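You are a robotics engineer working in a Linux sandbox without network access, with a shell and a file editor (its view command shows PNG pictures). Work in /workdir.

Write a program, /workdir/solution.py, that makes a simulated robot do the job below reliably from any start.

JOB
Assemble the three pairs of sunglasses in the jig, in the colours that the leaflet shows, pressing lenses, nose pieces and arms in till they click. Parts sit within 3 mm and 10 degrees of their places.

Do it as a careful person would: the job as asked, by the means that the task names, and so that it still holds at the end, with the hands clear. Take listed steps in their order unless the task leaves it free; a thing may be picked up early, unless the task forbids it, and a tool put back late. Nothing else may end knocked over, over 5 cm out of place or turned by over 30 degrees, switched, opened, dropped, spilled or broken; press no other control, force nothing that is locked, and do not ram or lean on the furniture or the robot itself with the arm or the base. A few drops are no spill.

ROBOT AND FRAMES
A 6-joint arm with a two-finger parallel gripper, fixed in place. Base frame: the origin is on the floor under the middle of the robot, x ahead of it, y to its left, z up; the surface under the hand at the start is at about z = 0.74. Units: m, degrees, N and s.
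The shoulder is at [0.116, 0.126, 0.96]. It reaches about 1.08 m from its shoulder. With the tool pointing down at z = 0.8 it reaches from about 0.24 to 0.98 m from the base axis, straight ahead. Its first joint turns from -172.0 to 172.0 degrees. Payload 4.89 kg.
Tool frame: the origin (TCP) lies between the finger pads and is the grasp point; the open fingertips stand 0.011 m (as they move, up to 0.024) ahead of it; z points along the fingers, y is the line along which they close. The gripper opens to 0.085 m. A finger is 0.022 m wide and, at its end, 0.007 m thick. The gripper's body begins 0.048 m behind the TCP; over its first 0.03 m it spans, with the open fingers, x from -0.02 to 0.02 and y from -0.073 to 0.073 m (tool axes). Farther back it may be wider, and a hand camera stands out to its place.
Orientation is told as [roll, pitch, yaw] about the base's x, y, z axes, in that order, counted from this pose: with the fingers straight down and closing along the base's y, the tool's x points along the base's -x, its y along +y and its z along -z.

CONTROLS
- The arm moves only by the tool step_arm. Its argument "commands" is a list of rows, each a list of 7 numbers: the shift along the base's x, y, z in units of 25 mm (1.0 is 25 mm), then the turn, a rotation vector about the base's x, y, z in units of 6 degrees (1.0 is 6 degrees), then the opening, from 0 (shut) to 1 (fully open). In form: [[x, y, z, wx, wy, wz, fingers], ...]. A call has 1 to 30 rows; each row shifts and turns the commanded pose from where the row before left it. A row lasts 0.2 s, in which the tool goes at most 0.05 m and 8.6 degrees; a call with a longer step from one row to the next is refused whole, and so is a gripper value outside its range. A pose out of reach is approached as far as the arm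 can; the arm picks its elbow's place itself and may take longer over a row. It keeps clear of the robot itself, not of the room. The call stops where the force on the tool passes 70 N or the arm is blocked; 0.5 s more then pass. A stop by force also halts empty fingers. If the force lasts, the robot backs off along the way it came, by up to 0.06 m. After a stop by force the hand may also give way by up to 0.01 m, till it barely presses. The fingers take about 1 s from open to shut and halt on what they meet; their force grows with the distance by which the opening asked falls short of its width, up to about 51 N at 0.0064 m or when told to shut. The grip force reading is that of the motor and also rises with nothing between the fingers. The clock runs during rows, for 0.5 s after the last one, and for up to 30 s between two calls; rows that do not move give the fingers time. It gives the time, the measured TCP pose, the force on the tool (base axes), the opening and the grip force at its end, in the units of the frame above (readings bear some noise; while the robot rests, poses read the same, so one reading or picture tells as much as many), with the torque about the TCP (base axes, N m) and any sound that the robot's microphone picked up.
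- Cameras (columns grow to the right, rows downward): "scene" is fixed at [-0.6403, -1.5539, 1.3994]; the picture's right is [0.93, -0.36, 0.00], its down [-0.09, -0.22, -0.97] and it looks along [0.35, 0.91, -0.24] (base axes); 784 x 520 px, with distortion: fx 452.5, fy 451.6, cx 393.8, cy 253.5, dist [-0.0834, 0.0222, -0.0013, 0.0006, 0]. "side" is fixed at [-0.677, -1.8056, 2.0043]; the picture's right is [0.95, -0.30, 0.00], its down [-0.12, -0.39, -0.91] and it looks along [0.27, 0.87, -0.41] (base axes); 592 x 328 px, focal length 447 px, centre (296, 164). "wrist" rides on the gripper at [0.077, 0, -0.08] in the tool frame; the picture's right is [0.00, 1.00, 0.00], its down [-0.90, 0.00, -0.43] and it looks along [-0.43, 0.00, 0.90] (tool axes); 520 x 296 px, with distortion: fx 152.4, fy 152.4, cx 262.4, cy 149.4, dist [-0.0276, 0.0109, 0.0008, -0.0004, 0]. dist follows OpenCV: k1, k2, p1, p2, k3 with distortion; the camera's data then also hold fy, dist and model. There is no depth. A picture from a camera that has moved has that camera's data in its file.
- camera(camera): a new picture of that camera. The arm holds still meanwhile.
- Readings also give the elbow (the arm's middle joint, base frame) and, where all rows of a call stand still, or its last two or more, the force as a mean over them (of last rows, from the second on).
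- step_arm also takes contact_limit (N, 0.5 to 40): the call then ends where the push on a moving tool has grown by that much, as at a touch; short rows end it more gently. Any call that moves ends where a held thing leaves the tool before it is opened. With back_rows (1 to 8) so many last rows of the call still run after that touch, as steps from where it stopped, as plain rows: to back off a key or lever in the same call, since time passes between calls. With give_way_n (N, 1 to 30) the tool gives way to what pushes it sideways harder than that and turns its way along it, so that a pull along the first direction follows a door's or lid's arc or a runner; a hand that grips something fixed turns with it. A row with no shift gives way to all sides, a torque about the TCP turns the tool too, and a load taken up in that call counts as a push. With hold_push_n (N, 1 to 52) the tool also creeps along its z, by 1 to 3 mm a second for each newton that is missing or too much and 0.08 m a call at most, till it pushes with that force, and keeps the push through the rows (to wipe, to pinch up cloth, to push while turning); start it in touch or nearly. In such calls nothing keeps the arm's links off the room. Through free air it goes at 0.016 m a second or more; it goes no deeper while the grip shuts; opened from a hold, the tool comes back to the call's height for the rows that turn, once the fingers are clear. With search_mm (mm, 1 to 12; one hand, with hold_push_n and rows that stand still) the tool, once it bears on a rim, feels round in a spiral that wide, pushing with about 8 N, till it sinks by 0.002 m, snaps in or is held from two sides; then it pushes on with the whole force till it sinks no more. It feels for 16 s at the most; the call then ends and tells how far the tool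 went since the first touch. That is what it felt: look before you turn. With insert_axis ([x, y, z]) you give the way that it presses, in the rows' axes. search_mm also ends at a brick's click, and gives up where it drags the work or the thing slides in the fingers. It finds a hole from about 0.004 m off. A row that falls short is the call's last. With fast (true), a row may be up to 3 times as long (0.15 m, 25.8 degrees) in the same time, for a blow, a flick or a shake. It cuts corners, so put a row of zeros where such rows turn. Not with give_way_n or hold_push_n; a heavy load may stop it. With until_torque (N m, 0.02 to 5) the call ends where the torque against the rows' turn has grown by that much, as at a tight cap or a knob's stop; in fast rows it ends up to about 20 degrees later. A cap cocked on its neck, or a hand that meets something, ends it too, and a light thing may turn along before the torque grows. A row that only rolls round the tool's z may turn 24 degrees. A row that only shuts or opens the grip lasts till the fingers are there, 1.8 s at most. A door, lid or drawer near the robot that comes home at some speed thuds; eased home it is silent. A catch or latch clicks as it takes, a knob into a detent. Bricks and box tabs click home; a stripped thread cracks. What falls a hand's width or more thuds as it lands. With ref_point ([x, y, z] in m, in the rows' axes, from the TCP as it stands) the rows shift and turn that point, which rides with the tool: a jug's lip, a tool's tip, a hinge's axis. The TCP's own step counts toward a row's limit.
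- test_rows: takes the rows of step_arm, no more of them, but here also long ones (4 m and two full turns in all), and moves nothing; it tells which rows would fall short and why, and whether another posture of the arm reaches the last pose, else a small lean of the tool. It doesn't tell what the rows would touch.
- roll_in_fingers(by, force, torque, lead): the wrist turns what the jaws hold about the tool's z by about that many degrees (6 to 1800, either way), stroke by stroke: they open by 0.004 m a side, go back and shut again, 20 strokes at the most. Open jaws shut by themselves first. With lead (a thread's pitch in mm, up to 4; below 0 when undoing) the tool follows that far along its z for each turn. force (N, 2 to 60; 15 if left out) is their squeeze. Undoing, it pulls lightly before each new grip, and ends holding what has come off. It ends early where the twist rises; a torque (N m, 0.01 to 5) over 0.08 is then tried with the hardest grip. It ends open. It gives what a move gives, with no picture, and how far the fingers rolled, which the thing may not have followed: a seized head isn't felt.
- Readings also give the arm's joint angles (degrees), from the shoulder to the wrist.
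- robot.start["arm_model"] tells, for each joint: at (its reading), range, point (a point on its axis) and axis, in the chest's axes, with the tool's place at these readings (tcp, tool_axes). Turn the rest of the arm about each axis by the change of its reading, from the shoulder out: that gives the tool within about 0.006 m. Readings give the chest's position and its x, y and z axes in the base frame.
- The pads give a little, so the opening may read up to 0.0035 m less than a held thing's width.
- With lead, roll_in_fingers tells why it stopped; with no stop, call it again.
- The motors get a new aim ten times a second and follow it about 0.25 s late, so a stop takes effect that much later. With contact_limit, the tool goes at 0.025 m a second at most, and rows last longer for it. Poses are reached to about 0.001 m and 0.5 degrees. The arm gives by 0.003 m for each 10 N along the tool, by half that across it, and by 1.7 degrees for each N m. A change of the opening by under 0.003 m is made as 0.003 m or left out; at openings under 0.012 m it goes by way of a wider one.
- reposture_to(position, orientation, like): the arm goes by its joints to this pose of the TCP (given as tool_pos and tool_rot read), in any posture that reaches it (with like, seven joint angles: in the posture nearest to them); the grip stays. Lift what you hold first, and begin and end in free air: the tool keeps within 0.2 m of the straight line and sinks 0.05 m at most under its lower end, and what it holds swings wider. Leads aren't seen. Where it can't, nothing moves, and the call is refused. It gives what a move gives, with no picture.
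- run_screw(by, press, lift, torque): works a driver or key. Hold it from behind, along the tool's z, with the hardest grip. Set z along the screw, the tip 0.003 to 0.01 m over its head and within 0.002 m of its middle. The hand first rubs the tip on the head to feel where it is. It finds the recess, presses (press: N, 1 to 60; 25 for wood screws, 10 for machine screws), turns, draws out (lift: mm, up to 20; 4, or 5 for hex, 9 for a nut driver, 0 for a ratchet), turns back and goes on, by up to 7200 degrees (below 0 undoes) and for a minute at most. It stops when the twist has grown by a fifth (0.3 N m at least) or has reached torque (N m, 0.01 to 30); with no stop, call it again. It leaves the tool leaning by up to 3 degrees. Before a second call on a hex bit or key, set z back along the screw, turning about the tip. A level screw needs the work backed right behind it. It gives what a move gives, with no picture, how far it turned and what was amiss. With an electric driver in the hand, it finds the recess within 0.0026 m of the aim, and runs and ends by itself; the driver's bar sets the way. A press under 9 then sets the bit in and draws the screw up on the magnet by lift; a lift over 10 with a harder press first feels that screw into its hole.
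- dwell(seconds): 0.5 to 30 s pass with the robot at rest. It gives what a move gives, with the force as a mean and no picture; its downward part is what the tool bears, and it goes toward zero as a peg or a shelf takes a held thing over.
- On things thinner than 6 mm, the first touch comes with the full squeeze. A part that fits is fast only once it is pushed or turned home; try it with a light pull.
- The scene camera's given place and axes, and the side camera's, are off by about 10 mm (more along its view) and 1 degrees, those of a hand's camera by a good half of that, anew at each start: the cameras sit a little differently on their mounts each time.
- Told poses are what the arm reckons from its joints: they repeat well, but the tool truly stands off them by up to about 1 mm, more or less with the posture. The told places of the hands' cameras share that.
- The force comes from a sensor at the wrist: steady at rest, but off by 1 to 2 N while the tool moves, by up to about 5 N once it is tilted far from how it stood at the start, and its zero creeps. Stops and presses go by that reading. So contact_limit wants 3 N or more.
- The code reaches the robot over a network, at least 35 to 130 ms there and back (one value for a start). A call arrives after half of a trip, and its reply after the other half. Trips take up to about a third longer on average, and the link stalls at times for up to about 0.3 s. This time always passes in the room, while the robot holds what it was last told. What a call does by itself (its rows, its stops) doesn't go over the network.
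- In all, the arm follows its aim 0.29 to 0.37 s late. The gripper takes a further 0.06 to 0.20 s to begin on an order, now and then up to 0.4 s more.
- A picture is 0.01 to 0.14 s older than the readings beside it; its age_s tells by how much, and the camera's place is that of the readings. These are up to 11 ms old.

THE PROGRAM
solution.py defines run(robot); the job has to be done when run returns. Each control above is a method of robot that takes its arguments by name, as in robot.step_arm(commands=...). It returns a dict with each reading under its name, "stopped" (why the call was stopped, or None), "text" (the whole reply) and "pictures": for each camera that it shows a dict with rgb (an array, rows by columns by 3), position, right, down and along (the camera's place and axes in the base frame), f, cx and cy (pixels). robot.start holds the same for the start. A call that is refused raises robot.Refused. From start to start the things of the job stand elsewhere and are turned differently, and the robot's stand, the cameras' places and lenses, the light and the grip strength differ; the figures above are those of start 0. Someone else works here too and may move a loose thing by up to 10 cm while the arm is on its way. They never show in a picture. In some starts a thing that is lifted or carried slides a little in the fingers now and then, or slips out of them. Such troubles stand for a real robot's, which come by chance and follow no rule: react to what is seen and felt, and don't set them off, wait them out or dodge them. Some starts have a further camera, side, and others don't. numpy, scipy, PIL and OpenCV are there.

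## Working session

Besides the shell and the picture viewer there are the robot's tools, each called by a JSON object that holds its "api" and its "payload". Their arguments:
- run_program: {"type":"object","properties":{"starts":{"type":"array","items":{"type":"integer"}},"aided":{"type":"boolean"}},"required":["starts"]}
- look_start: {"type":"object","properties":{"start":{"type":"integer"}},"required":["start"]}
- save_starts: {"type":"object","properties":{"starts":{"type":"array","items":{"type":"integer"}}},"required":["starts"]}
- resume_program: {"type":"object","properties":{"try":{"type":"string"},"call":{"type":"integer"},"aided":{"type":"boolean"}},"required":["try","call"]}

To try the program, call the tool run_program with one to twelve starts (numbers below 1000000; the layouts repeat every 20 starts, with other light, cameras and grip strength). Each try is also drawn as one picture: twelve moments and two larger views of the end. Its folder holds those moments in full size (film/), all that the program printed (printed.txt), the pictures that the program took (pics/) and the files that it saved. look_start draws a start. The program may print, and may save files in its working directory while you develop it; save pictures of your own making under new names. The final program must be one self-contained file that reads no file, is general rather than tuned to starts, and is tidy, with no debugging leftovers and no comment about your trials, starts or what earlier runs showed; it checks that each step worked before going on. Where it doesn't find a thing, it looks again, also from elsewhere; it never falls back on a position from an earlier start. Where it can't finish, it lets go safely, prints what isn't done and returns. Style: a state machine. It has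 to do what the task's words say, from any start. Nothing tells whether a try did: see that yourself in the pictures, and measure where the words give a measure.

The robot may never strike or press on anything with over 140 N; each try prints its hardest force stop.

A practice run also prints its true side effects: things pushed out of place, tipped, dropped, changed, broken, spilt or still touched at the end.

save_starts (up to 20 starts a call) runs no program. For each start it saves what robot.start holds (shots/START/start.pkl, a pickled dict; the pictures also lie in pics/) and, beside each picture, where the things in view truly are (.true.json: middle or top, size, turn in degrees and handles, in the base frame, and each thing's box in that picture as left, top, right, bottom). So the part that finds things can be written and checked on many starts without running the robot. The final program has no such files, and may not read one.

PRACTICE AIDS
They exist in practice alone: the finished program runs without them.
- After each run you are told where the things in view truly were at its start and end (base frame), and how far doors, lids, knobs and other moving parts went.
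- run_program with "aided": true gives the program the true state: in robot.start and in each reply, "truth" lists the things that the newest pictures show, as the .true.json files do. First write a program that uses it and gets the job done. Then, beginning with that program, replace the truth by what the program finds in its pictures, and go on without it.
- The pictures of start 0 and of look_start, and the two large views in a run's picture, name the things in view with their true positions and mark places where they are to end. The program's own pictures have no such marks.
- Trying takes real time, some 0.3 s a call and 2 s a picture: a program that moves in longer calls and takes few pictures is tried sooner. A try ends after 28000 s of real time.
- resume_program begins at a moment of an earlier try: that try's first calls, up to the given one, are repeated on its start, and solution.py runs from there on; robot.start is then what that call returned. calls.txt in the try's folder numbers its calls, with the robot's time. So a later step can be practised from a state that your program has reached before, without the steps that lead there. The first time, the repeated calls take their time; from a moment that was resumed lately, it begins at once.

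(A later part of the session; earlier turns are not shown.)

```bash
cd /workdir && cat src/60_machine.py
```

```text
# ---------------------------------------------------------------- the state machine

TRIES = 16                  # for each part, and for getting ready
SEARCHES = 3
NUDGES = 12
PRESS_FORCE = 54.0
SLIDING_FORCE = 21.0        # a nose piece that is pushed harder slides in the fingers
HOVER = 14.0
INSPECTION_LOOKS = (260, 0, -5), (260, -70, -5)


@dataclass(eq=False)
class Task:
    kind: Kind
    colour: str
    nest: int
    seat: np.ndarray        # in the axes of the frame
    tries: int = 0
    vain_searches: int = 0
    put_off: int = 0
    nudges: int = 0
    misses: list = field(default_factory=list)      # the grips that have not got hold of it
    fitted: Part = None
    done: bool = False

    def __str__(self):
        return f"{self.colour} {self.kind.name} of pair {self.nest + 1}".strip()

    def candidates(self, parts):
        return [part for part in parts
                if not part.fitted and (part.kind, part.colour()) == (self.kind, self.colour)]


class Assembly:
    """Each state is a method that does one step, checks it and returns the next state.

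    Getting ready:  survey -> calibrate -> take_stock -> read_leaflet -> choose
    Each part:      choose -> locate -> plan -> pick -> gauge -> align -> set_in -> check -> choose
    No click yet:   set_in -> review -> (nudge -> review) -> press -> check
    Missing part:   choose -> search -> choose
    Awkward part:   plan -> put_off or rake -> choose; gauge -> set_aside -> choose
    Any Setback:    recover -> gauge, put_back or choose
    At the end:     choose -> inspect -> finish
    """

    def __init__(self, robot):
        self.robot, self.hand = robot, Hand(robot)
        self.bench = Bench(self.hand)
        self.tasks, self.frames, self.false_starts = [], {}, 0
        self.task = self.part = self.grip = self.held = self.seat = self.rest = self.lost_at = None
        self.stuck = False

    def run(self):
        state = self.survey
        while state:
            try:
                state = state()
            except (Setback, self.robot.Refused) as trouble:
                print(f"{self.task or state.__name__}: {trouble}")
                state = self.finish if state == self.recover else self.recover

    # ---- getting ready

    def survey(self):
        """Finds the jig from high above, with the camera's mount as it is told."""
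        hand, bench = self.hand, self.bench
        hand.asked, height = FULL_OPENING, bench.table + 280 + 15 * self.false_starts
        hand.glide(at_height(hand.aim, height))
        for x, y in itertools.product((560, 680), (-50, -300, 200)):
            hand.glide(downward(x, y, height))
            seen = sight_jig(hand.view(), bench.table)
            if seen.quality > 0.5:
                bench.jig = at_height(seen.pose, bench.table)
                return self.calibrate
        raise Setback("the jig is not to be seen")

    def calibrate(self):
        """Views the empty jig from all sides and feels its height."""
        hand, bench, views = self.hand, self.bench, []
        hand.glide(at_height(bench.jig @ downward(-40, 0, 0), hand.aim[2, 3]))
        for x, z, yaw, pitch in ((-70, 90, -150, 0), (-20, 80, -90, 0), (-40, 90, 0, -25),
                                 (-40, 110, 0, 20), (-70, 90, 125, 0), (-20, 80, 75, 0),
                                 (-40, 70, 0, 0)):
            hand.glide(bench.jig @ downward(x, 0, z, yaw, pitch))
            views.append(hand.view())
        hand.grip(0)
        hand.glide(bench.jig @ pinch((-42, 0, PLATE_TOP + 12), 0, 0, 0))
        if not hand.feel([0, 0, -24]):
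            raise Setback("the jig was not felt")
        bench.table = hand.pose[2, 3] - fingertip_reach(0) - PLATE_TOP
        hand.lift(50)
        hand.correction, bench.jig = calibrate(views, at_height(bench.jig, bench.table))
        hand.mount = inverse(views[-1].tool) @ views[-1].pose
        bench.grey = colour_at(apply(bench.jig, PLATE.body), views)
        return self.take_stock

    def take_stock(self):
        """Finds the leaflet, the table's edge, the rack, the lens board and all the parts."""
        hand, bench, views = self.hand, self.bench, []
        hand.asked = FULL_OPENING
        for pose in ((-40, -40, 220, 0, -45), (-10, 60, 200, -15, -40), (-60, 380, 250),
                     (-45, -200, 250), (-45, -300, 250)):
            hand.glide(bench.jig @ shift(-10 * self.false_starts) @ downward(*pose))
            views.append(hand.view())
        seen = [sight_leaflet(views[1::-1], bench.jig), sight_fixture(BOARD, views[3:], bench.jig),
                sight_fixture(RACK, views[3:], bench.jig)]
        if min(sighting.quality for sighting in seen) < 0.45:
            raise Setback("the leaflet, the lens board or the rack is not to be seen")
        bench.leaflet, bench.board, bench.rack = (sighting.pose for sighting in seen)
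        bench.left_edge = left_edge(views[2], bench.jig)
        for kind in (ARMS, LENSES, FRAMES, NOSES):
            bench.seek(kind, lambda parts: len(parts) >= len(NESTS) * len(kind.seats))
        return self.read_leaflet

    def read_leaflet(self):
        """Reads each pair's colours, and lists the work in the leaflet's order."""
        bench = self.bench
        view = bench.view_of(apply(bench.leaflet @ DRAWING_ON_PAGE, [15, 0, 0]),
                             125 + 8 * self.false_starts, yaw_of(bench.leaflet), -35)
        colours = read_colours(bench.leaflet, view)
        self.tasks = [Task(kind, next((name for name in colours[nest] if name in kind.palette), ""),
                           nest, seat)
                      for kind in KINDS for nest in reversed(range(len(NESTS))) for seat in kind.seats]
        return self.choose

    # ---- one part

    def open_tasks(self):
        return [task for task in self.tasks if not task.done and task.tries < TRIES
                and task.vain_searches < SEARCHES and (task.kind is FRAMES or task.nest in self.frames)]

    def supplied(self, task, parts):
        """Whether there are parts for a task and for all that are like it."""
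        like = [other for other in self.open_tasks() if (other.kind, other.colour) == (task.kind, task.colour)]
        return len(task.candidates(parts)) >= len(like)

    def rank(self, part):
        """What has fallen onto the jig is taken first; the rack is emptied from its near end."""
        if is_standing(part.pose):
            return part.pose[0, 3] + 1000 * (part.quality < part.kind.least_quality)
        return tilt_of(part.pose) / 100 - part.quality - 10 * self.bench.is_on_jig(part)

    def choose(self):
        """Takes the kinds in their order; a part for which there was no room waits for its like."""
        tasks, parts = self.open_tasks(), self.bench.parts
        if not tasks:
            return self.inspect
        self.task = min(tasks, key=lambda task: (
            KINDS.index(task.kind), self.supplied(task, parts), -task.vain_searches, task.put_off,
            min(map(self.rank, task.candidates(parts)), default=0)))
        self.bench.lenience = 0.06 * self.task.vain_searches
        return self.locate if self.supplied(self.task, parts) else self.search

    def search(self):
        """Looks for a part that is missing. Failing that, all of its kind are looked for anew."""
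        bench, task = self.bench, self.task
        if not bench.seek(task.kind, lambda parts: self.supplied(task, parts),
                          task.vain_searches, self.lost_at):
            print(f"{task}: it is not to be found")
            task.vain_searches += 1
            bench.forget([part for part in bench.loose(task.kind) if not is_standing(part.pose)])
        return self.choose

    def locate(self):
        """Looks closely at the handiest part."""
        likely = min(self.task.candidates(self.bench.parts), key=self.rank)
        self.lost_at = likely.middle()
        seen = self.task.candidates(self.bench.look_again(likely, self.task.tries))
        if not seen:
            raise Setback("it is no longer where it was")
        self.part = min(seen, key=self.rank)
        return self.plan

    def frame_pose(self):
        frame = self.frames.get(self.task.nest)
        return frame.pose if frame else self.bench.jig @ NESTS[self.task.nest]

    def plan(self):
        """Chooses the best grip for which there is room, both here and where the part goes."""
        hand, bench, part, task = self.hand, self.bench, self.part, self.task
        bench.forget([task.fitted])
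        rests = [rest for rest in part.kind.rests(bench, part) if bench.vacant(part, rest)]
        grips = {grip: grip.cost + hand.strain(part.pose @ grip.tool)
                 + 4 * sum(map(grip.resembles, task.misses))
                 for grip in part.kind.grips(part.pose)}
        least = np.inf
        for grip in sorted(grips, key=grips.get):
            if grips[grip] < least and bench.can_take(part, grip):
                if part.kind is NOSES and bench.is_on_jig(part):    # a slant may not show there
                    grip.direct = False
                goals = [self.frame_pose() @ task.seat] if grip.direct else rests
                for goal, yaw in itertools.product(goals, part.kind.symmetries):
                    leave = goal @ turn(z=yaw) @ grip.tool
                    if (grips[grip] + hand.strain(leave) < least and hand.reaches(leave)
                            and bench.clear(shift(z=HOVER) @ leave, grip.opening, 6.0, part)):
                        least, self.grip = grips[grip] + hand.strain(leave), grip
                        self.seat, self.rest = task.seat @ turn(z=yaw), goal @ turn(z=yaw)
        if least < np.inf:
            return self.pick
        print(f"{task}: there is no room to grip it")
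        task.put_off, task.tries, part.quality = task.put_off + 1, task.tries + 1, part.quality / 2
        return self.put_off if task.put_off % 2 or is_standing(part.pose) else self.rake

    def put_off(self):
        """Makes sure of what is in the way of a part, and turns to others first."""
        for other in list(self.bench.parts):
            distance = min(apart(other.pose, self.part.pose), apart(other.pose, self.frame_pose()))
            if other is not self.part and not other.fitted and distance < 90:
                self.bench.look_again(other, self.task.put_off)
        return self.choose

    def rake(self):
        """Drags a part that can't be gripped towards open ground, under the shut fingertips."""
        hand, bench, part, solid = self.hand, self.bench, self.part, self.part.kind.solid
        top = apply(part.pose, solid.body) + [0, 0, (solid.face - solid.floor) / 2]
        spots = top[np.linalg.norm(top - top.mean(0), axis=1).argsort()][::1 + len(top) // 12]
        for way, spot, yaw in itertools.product(bench.ways_out(part)[:6], spots, range(-135, 91, 45)):
            onto = pinch(spot, yaw, 0, 0)
            if all(hand.reaches(pose) and bench.clear(pose, 0, 0.3, part)
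                   for pose in hand.path(onto, shift(*way) @ onto, 8.0)):
                hand.grip(0)
                bench.travel(shift(z=25) @ onto)
                hand.feel([0, 0, -30], 3.0)
                hand.wipe(way)
                hand.back_off(25)
                part.pose = shift(*0.7 * way) @ part.pose
                break
        return self.choose

    def pick(self):
        hand, part, grip = self.hand, self.part, self.grip
        self.lost_at = part.middle()
        hand.asked = max(grip.opening + 16, 30)
        self.bench.travel(part.pose @ grip.tool @ shift(z=-part.kind.lift))
        if not is_standing(part.pose):
            seen = fit(part.kind.solid, part.pose, [hand.view()], STEADY, CLOSE)
            if seen.quality < 0.55 * part.quality:
                raise Setback("it is no longer where it was")
            part.pose = seen.pose
        take = part.pose @ grip.tool
        self.task.misses.append(grip.tool)
        hand.asked = grip.opening
        hand.glide(take @ shift(z=14 - part.kind.lift))
        touched = hand.feel((take @ shift(z=6.0 * grip.grounded) - hand.aim)[:3, 3], 4.0)
        if touched and (inverse(take) @ hand.pose)[2, 3] < -1.8:
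            raise Setback("the fingers met something on the way in")
        hand.grip(grip.width - part.kind.squeeze)
        if not hand.holds(grip.width):
            raise Setback("the fingers missed it")
        held = inverse(hand.pose) @ part.pose
        self.held = shift(y=-(held @ grip.tool)[1, 3]) @ held @ turn(*grip.twist)
        self.stuck = False
        hand.lift(part.kind.lift)
        self.make_sure_it_is_held()
        self.task.misses.pop()
        return self.gauge

    def carry(self, goal):
        """Brings the held part to a pose."""
        self.make_sure_it_is_held()
        self.bench.travel(goal @ inverse(self.held), self.part, self.held)
        self.make_sure_it_is_held()

    def make_sure_it_is_held(self):
        if not self.hand.holds(self.grip.width):
            raise Setback("it slipped out of the fingers")

    def gauge(self):
        """Measures how the part sits in the fingers; how far an arm hangs down is felt."""
        hand, bench, kind = self.hand, self.bench, self.part.kind
        if not self.grip.direct:
            return self.set_aside
        if kind is LENSES:
            return self.align
        if kind is ARMS:
            self.carry(placed(self.rest, apply(bench.jig, [-70, -127, 18])))
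            if not hand.feel([0, 0, -30], 3.0):
                raise Setback("its end was not felt")
            self.held = inverse(hand.pose) @ at_height(hand.pose @ self.held, bench.table)
            hand.lift(20)
        seen = kind.sight_held(hand.view(), hand.pose @ self.held)
        if seen.quality > 0.3:
            self.held = inverse(hand.pose) @ seen.pose
        else:
            hand.grip(hand.asked)
        return self.align

    def set_aside(self):
        """Puts a part that was awkward to grip where it can be gripped squarely."""
        hand, kind = self.hand, self.part.kind
        self.carry(shift(z=kind.lift - 8) @ self.rest)
        if is_standing(self.rest):
            view = hand.view()
            self.held = inverse(hand.pose) @ kind.sight_held(view, hand.pose @ self.held).pose
            rack = fit(RACK, self.bench.rack, [view], (1, 1, 0, 0, 0, 0.2), FINE).pose
            self.carry(shift(z=kind.lift - 10) @ rack @ inverse(self.bench.rack) @ self.rest)
        hand.feel([0, 0, -kind.lift], 3.0)
        for _ in range(4 * is_standing(self.rest)):
            if (hand.pose @ self.held - self.rest)[2, 3] > 8:
                hand.feel_round()
        if (hand.pose @ self.held - self.rest)[2, 3] > 8:
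            raise Setback("it can't be set down")
        self.let_go()
        self.part.pose, self.part.quality = self.rest, 1.0
        self.task.tries += 1
        return self.choose

    def let_go(self):
        self.part.pose, self.held = self.hand.pose @ self.held, None
        self.lost_at = self.part.middle()
        self.hand.grip(max(self.grip.width + 6, 14))
        self.hand.lift(self.part.kind.lift)

    def plainest(self, view):
        """The view in which the part shows best over the jig: for a lens, that of its tint."""
        if self.part.kind is not LENSES:
            return view
        grey, frame = self.bench.grey, self.frames[self.task.nest]
        return view.tinted(grey * TINTS[self.part.colour()], [grey, grey * PLASTICS[frame.colour()]])

    def align(self):
        """Holds the part over its seat, and measures both in one picture."""
        hand, kind, frame = self.hand, self.part.kind, self.frames.get(self.task.nest)
        self.carry(shift(z=HOVER + 4 * (kind is ARMS)) @ self.frame_pose() @ self.seat)
        view = hand.view()
        if kind in (FRAMES, LENSES):
            seen = kind.sight_held(self.plainest(view), hand.pose @ self.held)
            self.held = inverse(hand.pose) @ seen.pose
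        view.cover(apply(hand.pose @ self.held, kind.solid.points))
        if frame:
            for part in self.bench.parts:
                if part.fitted and part.kind is not FRAMES:
                    view.cover(apply(part.pose, part.kind.solid.points))
            nest = at_height(self.bench.jig @ NESTS[self.task.nest], frame.pose[2, 3])
            below = fit(FRAME, nest, [view], LEVEL, CLOSE)
            frame.pose = below.pose if below.quality > 0.4 else frame.pose
        else:
            below = fit(LOCATORS, self.bench.jig, [view], (1, 1, 0, 0, 0, 0.2), FINE)
            self.bench.jig = below.pose if below.quality > 0.3 else self.bench.jig
        return self.set_in

    def set_in(self):
        """Lowers the part until it touches, trying beside that spot while it doesn't go in."""
        hand, kind = self.hand, self.part.kind
        goal, hand.clicked = self.frame_pose() @ self.seat, False
        beside = [(0, 0, 0)] * (7 if kind is LENSES else 2)
        if kind is not LENSES:
            beside += [apply(turn(z=angle), [radius, 0, 0])
                       for radius in (1.3, 2.6) for angle in (0, 180, 60, 240, 120, 300)]
        hand.glide(at_height(goal @ inverse(self.held), hand.aim[2, 3] - 4))
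        for attempt, offset in enumerate(beside):
            if attempt:
                across = (shift(*offset) @ goal - hand.pose @ self.held)[:2, 3]
                hand.lift(3)
                hand.glide(shift(*0.6 * across) @ hand.aim)
            if not hand.feel([0, 0, -24], 3.0):
                raise Setback("its seat was not felt")
            if kind is not LENSES:
                hand.push(5, 12)
            miss = (hand.pose @ self.held - goal)[:3, 3]
            if (np.linalg.norm(miss[:2]) < 0.45 + 0.08 * attempt if kind is LENSES
                    else hand.clicked or miss[2] < kind.detent + 1.5):
                break
        else:
            raise Setback("it doesn't go into its seat")
        if kind is LENSES:
            frame, plate = self.frames[self.task.nest], self.bench.table + PLATE_TOP
            felt = hand.pose[2, 3] - fingertip_reach(hand.opening) - RIM_TOP
            frame.pose = at_height(frame.pose, np.clip(felt, plate - 0.7, plate + 0.7))
        elif kind is NOSES and attempt < 2:
            hand.push(SLIDING_FORCE, miss[2] + 0.6)
        elif kind is ARMS:
            hand.push(PRESS_FORCE, 6)
            if not hand.clicked:
                raise Setback("it didn't click")
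        self.let_go()
        return self.check if hand.clicked or kind is FRAMES else self.review

    def review(self):
        """Sees how the part has come to lie, for it may be pressed only if it lies in its seat."""
        hand, part, kind = self.hand, self.part, self.part.kind
        raised = shift(z=kind.detent) @ self.frame_pose() @ self.seat
        if kind is LENSES:
            hand.asked = 60
            hand.glide(raised @ self.grip.tool @ shift(z=-30))
            view = self.plainest(hand.view())
            guesses = [raised] + leading(search(LENS_FACE, view, raised, (25, 25), *kind.raster), 2)
            seen = best_fit(LENS_FACE, guesses, [view], LEVEL, WIDE)
        else:
            views = [self.bench.view_of(place_of(raised), *look) for look in kind.close_looks(raised)]
            guesses = [raised @ turn(z=yaw) for yaw in range(-36, 37, 6)]
            seen = best_fit(NOSE, guesses, views, (1, 1, 1, 1, 1, 5), FINE)
        askew = wrapped(yaw_of(seen.pose) - yaw_of(raised), 360 / len(kind.symmetries))
        part.pose = placed(raised @ turn(z=askew), place_of(seen.pose))
        if apart(part.pose, raised) < 3 and abs(askew) < kind.most_askew and not self.stuck:
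            return self.press
        if kind is not LENSES or seen.quality < 0.3 or self.task.nudges >= NUDGES:
            raise Setback("it doesn't lie in its seat")
        return self.nudge

    def nudge(self):
        """Draws a lens home by the edge that overhangs its rim, or turns it under two fingertips."""
        hand, pose, goal = self.hand, self.part.pose, self.frame_pose() @ self.seat
        self.task.nudges, self.stuck = self.task.nudges + 1, False
        spot, outward = LENSES.overhang(inverse(goal) @ pose)
        way = (apply(goal, spot) - apply(pose, spot)) * [1, 1, 0]
        ways = [(pose @ pinch(spot + [0, 0, 8], outward + yaw, 10 * side, 0, -11 * side), 0,
                 shift(*way + 1.5 * unit(way))) for yaw, side in ((0, 1), (180, -1))]
        ways += [(pose @ pinch((0, 0, 8), yaw, 0, LENSES.straddle), LENSES.straddle,
                  at_height(goal, pose[2, 3]) @ inverse(pose)) for yaw in (90, -90)]
        if (abs(wrapped(yaw_of(pose) - yaw_of(goal))) > 3 * apart(pose, goal)) != (self.task.nudges % 3 == 0):
            ways.reverse()
        for onto, opening, stroke in ways:
            if (self.bench.clear(onto, opening, 0.3, self.part)
                    and hand.reaches(onto) and hand.reaches(stroke @ onto)
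                    and abs(hand.wrist_roll(stroke @ onto) - hand.wrist_roll(onto)) < 180):
                hand.grip(opening)
                hand.glide(shift(z=10) @ onto)
                hand.feel([0, 0, -22], 3.0)
                hand.move(shift(z=-1.6) @ hand.aim)
                hand.move(stroke @ hand.aim, 1.5)
                hand.back_off(14)
                break
        return self.review

    def press(self):
        """Presses the part with the fingertips till it clicks, unless it is felt to lie too high."""
        hand, kind = self.hand, self.part.kind
        onto = min((self.frame_pose() @ self.seat @ pinch((0, 0, kind.top), yaw, 0, kind.straddle)
                    for yaw in (90, -90)), key=lambda pose: abs(hand.wrist_roll(pose)))
        hand.grip(kind.straddle)
        self.bench.travel(shift(z=18) @ onto)
        hand.feel([0, 0, -22], 3.0)
        if (hand.pose - onto)[2, 3] < kind.detent + 1.5:
            hand.push(min(PRESS_FORCE, 36 + 6 * self.task.nudges), 5, kind.twists)
        hand.back_off(20)
        self.stuck = not hand.clicked
        return self.review if self.stuck else self.check

    def check(self):
        """A part that has clicked is home; a frame, which doesn't click, has to be seen in its nest."""
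        task, part, pose = self.task, self.part, self.frame_pose() @ self.seat
        if part.kind is FRAMES:
            self.hand.grip(50)
            seen = fit(FRAME, pose, [self.hand.view()], STEADY, FINE)
            if seen.quality < 0.4 or apart(seen.pose, pose) > 2:
                raise Setback("it doesn't lie in its nest")
            self.frames[task.nest], pose = part, seen.pose
        part.pose, part.fitted, task.fitted, task.done = pose, True, part, True
        self.lost_at = None
        return self.choose

    # ---- setbacks and the end

    def recover(self):
        """Gets the hand free, and goes on with the part if it is still held."""
        hand = self.hand
        if self.task is None:
            self.false_starts += 1
            hand.back_off(30)
            return self.survey if self.false_starts < TRIES and not self.tasks else self.finish
        self.task.tries += 1
        if self.held is not None and hand.holds(self.grip.width):
            hand.back_off(HOVER)
            return self.gauge if self.task.tries < TRIES else self.put_back
        if self.held is not None:
            self.lost_at = place_of(at_height(hand.pose, self.bench.table))
            self.bench.forget([self.part])
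            self.held = None
        hand.grip(hand.opening + 6)
        hand.back_off(30)
        return self.choose

    def put_back(self):
        """Gives up on the held part, and sets it down where it was taken or else straight below."""
        with contextlib.suppress(Setback):
            self.carry(shift(z=self.part.kind.lift) @ self.part.pose)
        self.hand.feel([0, 0, self.bench.table - self.hand.pose[2, 3]])
        self.let_go()
        return self.choose

    def inspect(self):
        """Looks the finished pairs over, and goes back for any part that is not in its place."""
        self.task, bench = None, self.bench
        views = [bench.view_of(apply(bench.jig, [0, 0, 40]), *look) for look in INSPECTION_LOOKS]
        for task in self.tasks:
            if task.done and max(fit(task.kind.solid, task.fitted.pose, [view], STEADY, FINE).quality
                                 for view in views) < 0.3:
                print(f"{task}: it is not in its place")
                task.done, task.tries = False, task.tries + 1
        return self.choose if self.open_tasks() else self.finish

    def finish(self):
        self.hand.back_off(max(0, self.bench.table + 280 - self.hand.pose[2, 3]))
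        undone = [str(task) for task in self.tasks if not task.done]
        if self.tasks and not undone:
            print("All three pairs are assembled.")
        else:
            print("Not done:", ", ".join(undone) or "the whole job")


def run(robot):
    Assembly(robot).run()
```

```bash
cd /workdir && cp -r src /tmp/src_before_tidy && awk 'length > 100 {print FILENAME":"FNR": "length": "$0}' src/*.py; python -m pyflakes --version; python -m pycodestyle --version
```

```text
src/10_shapes.py:126: 102: LENS_FACE = Solid([(LENS_OUTLINE, 0.2)], 1.5, floor=LENS_EDGE / 2 - 0.2)    # only this shows its tint
src/20_vision.py:79: 104:         view.rgb = np.dstack([np.maximum(100 * self.rgb @ own / (own @ own), 0).astype(np.float32)] * 3)
src/20_vision.py:122: 101:         profile = sum(self.view.colours(across + k * along, cv2.INTER_CUBIC) for k in (-1, 0, 1)) / 3
src/20_vision.py:208: 101:     xs, ys = (cell * np.arange(-(half // cell) - margin, half // cell + margin + 1) for half in span)
src/25_fixtures.py:6: 102:               for guess in leading(search(PLATE, view, ahead, (280, 280), 4.0, range(-90, 90, 3)), 4)]
src/25_fixtures.py:45: 101:         traces = [Trace(view, LOCATORS.edges_from(apply(inverse(pose), view.pose[:3, 3])), pose, 1.5)
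src/27_leaflet.py:5: 101:                               [-25.9, 56.2], [-22.3, 56.5]]), 0.2)], 2.0, floor=-0.2, crisp_top=True)
src/27_leaflet.py:14: 101:     brightness = np.exp(np.log(np.add(colours, 1e-3)).mean() - np.log(list(palette.values())).mean())
src/27_leaflet.py:16: 108:         (sum(colour_gap(colour / brightness, palette[name]) for colour, name in zip(colours, order)), order)
src/30_hand.py:74: 105:         way, swing = np.linalg.norm(ends[1][:3] - ends[0][:3]), np.linalg.norm(ends[1][3:] - ends[0][3:])
src/30_hand.py:80: 101:                       self.asked / FULL_OPENING].tolist() for before, after in zip(poses, poses[1:])]
src/30_hand.py:100: 102:         self.aim = placed(turn(*turn_between(self.pose, self.aim).clip(-0.4, 0.4)) @ self.pose, place)
src/30_hand.py:128: 104:         """Pushes straight down, up to a force or depth, and twists, until it clicks; then eases off."""
src/40_kinds.py:89: 102:             tool = shift(0, y, self.solid.middle[2]) @ turn(y=roll) @ pinch((0, 0, -1), yaw, 0, width)
src/40_kinds.py:98: 103:             for pose in leading(search(self.solid, view, plane, (span, span), *self.raster, roll), 12):
src/40_kinds.py:100: 105:                 ray, rise = place_of(view.pose) - middle, (apply(resting, self.solid.middle) - middle)[2]
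src/40_kinds.py:107: 102:         """A tilt shows poorly, so a part lies as guessed unless another slant fits clearly better."""
src/40_kinds.py:169: 109:                 guesses += leading(search(LENS, view, post @ shift(z=LENS_UNDER), (15, 15), *self.raster), 1)
src/40_kinds.py:195: 104:         """One that lies flat has so low an edge that it may take the fingertips' corners to hold it."""
src/40_kinds.py:209: 108:                            width + gap + abs(askew) / 4, cost + abs(askew), direct, grounded, (0, 0, askew))
src/40_kinds.py:233: 103:         for pitch, yaw, gap, along in itertools.product((0, -12, -22), (90, -90), (11, 5), (0, 6, -6)):
src/40_kinds.py:236: 104:                        point[2] - pitch + (11 - gap) / 3 + abs(along) / 2, is_level(pose) and not pitch)
src/40_kinds.py:252: 113:         end @ turn(y=roll) for end in (np.eye(4), shift(y=ARM_LONG) @ turn(z=180)) for roll in (0, 90, 180, 270)]
src/40_kinds.py:264: 103:         return self.store_looks if is_standing(pose) else np.add(super().close_looks(pose), (30, 0, 0))
src/40_kinds.py:276: 104:         racked = [slot @ shift(y=17) @ turn(x, 0, z) @ shift(y=-17) for x in (-3, 0, 3) for z in (-2, 2)
src/40_kinds.py:286: 103:         lying = super().sightings(bench, views, [guess for guess in guesses if not is_standing(guess)])
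src/40_kinds.py:296: 107:             gaps += map(colour_gap, *(view.colours(view.project(spine + side * across)) for side in SIDES))
src/50_bench.py:22: 102:         """Whether this is just another sighting of a part, rather than one that lies on top of it."""
src/50_bench.py:54: 101:         """The level of what a part of this kind could lie on at these points; brinks don't count."""
src/50_bench.py:99: 102:         return sorted((way for way in ways if self.vacant(part, shift(*way) @ part.pose)), key=effort)
src/50_bench.py:126: 105:         return (self.clear(lowest, grip.opening, 0.6, part) and self.clear(lowest, grip.width, 0.3, part)
src/50_bench.py:138: 103:             way = hand.path(*(hand.drawn_in(at_height(end, height)) for end in (hand.aim, goal)), 15.0)
src/50_bench.py:152: 105:         changes = sorted(itertools.product(range(0, 200, 20), (0, -40, 40, -90, 90), (0, -15, -30, -50)),
src/50_bench.py:173: 103:         sightings = kind.sightings(self, views, [*guesses, *kind.guesses(self, views[-1], spot, span)])
src/50_bench.py:213: 105:         spots = [apply(self.jig, [x, y, 0]) for x in (-150, 20, 190, 310) for y in range(-500, 700, 180)]
src/50_bench.py:217: 106:                  + [(store, kind.swung(kind.store_looks, attempt)) for attempt in range(len(kind.swings))]
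src/50_bench.py:229: 102:                     if near is not None or len(looks) == 1 or part.quality < kind.least_quality + 0.1:
src/60_machine.py:123: 103:                       for kind in KINDS for nest in reversed(range(len(NESTS))) for seat in kind.seats]
src/60_machine.py:130: 104:                 and task.vain_searches < SEARCHES and (task.kind is FRAMES or task.nest in self.frames)]
src/60_machine.py:134: 111:         like = [other for other in self.open_tasks() if (other.kind, other.colour) == (task.kind, task.colour)]
src/60_machine.py:217: 102:         for way, spot, yaw in itertools.product(bench.ways_out(part)[:6], spots, range(-135, 91, 45)):
src/60_machine.py:319: 101:         return view.tinted(grey * TINTS[self.part.colour()], [grey, grey * PLASTICS[frame.colour()]])
src/60_machine.py:390: 102:             views = [self.bench.view_of(place_of(raised), *look) for look in kind.close_looks(raised)]
src/60_machine.py:402: 101:         """Draws a lens home by the edge that overhangs its rim, or turns it under two fingertips."""
src/60_machine.py:411: 110:         if (abs(wrapped(yaw_of(pose) - yaw_of(goal))) > 3 * apart(pose, goal)) != (self.task.nudges % 3 == 0):
src/60_machine.py:427: 101:         """Presses the part with the fingertips till it clicks, unless it is felt to lie too high."""
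src/60_machine.py:441: 104:         """A part that has clicked is home; a frame, which doesn't click, has to be seen in its nest."""
src/60_machine.py:487: 101:             if task.done and max(fit(task.kind.solid, task.fitted.pose, [view], STEADY, FINE).quality
python3.13: No module named pyflakes
python3.13: No module named pycodestyle
```

```bash
cd /workdir && ls runs | tail -15; ls runs/037_start26 runs/037_start26/film | head -50
```

```text
033_start17
034_start15
035_start15
036_start20
036_start21
036_start22
036_start23
036_start38
036_start39
037_start26
037_start27
037_start28
037_start29
037_start31
037_start33
runs/037_start26:
bench.pk
calls.txt
film
film.png
log.txt
pics
printed.txt
shots00.pk
shots01.pk
shots02.pk
shots03.pk
shots04.pk
solution.py
states.pk

runs/037_start26/film:
00_0s.png
01_51s.png
02_101s.png
03_183s.png
04_287s.png
05_437s.png
06_633s.png
07_784s.png
08_971s.png
09_1266s.png
10_1564s.png
11_1869s.png
```

```bash
cd /workdir && diff -r src /tmp/src_before_tidy && echo same && cat dev/ed.py
```

```text
same
def sub(f,a,b,n=1):
    f=_f(f); s=open(f).read(); assert a in s,(f,a); open(f,'w').write(s.replace(a,b) if n==0 else s.replace(a,b,n))
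def between(f,a,b,new):
    f=_f(f); s=open(f).read(); i=s.index(a); j=s.index(b,i+1) if b else len(s); open(f,'w').write(s[:i]+new+s[j:])
def _f(f):
    import glob
    return glob.glob(f'/workdir/src/{f:02d}_*.py')[0] if isinstance(f,int) else f
```

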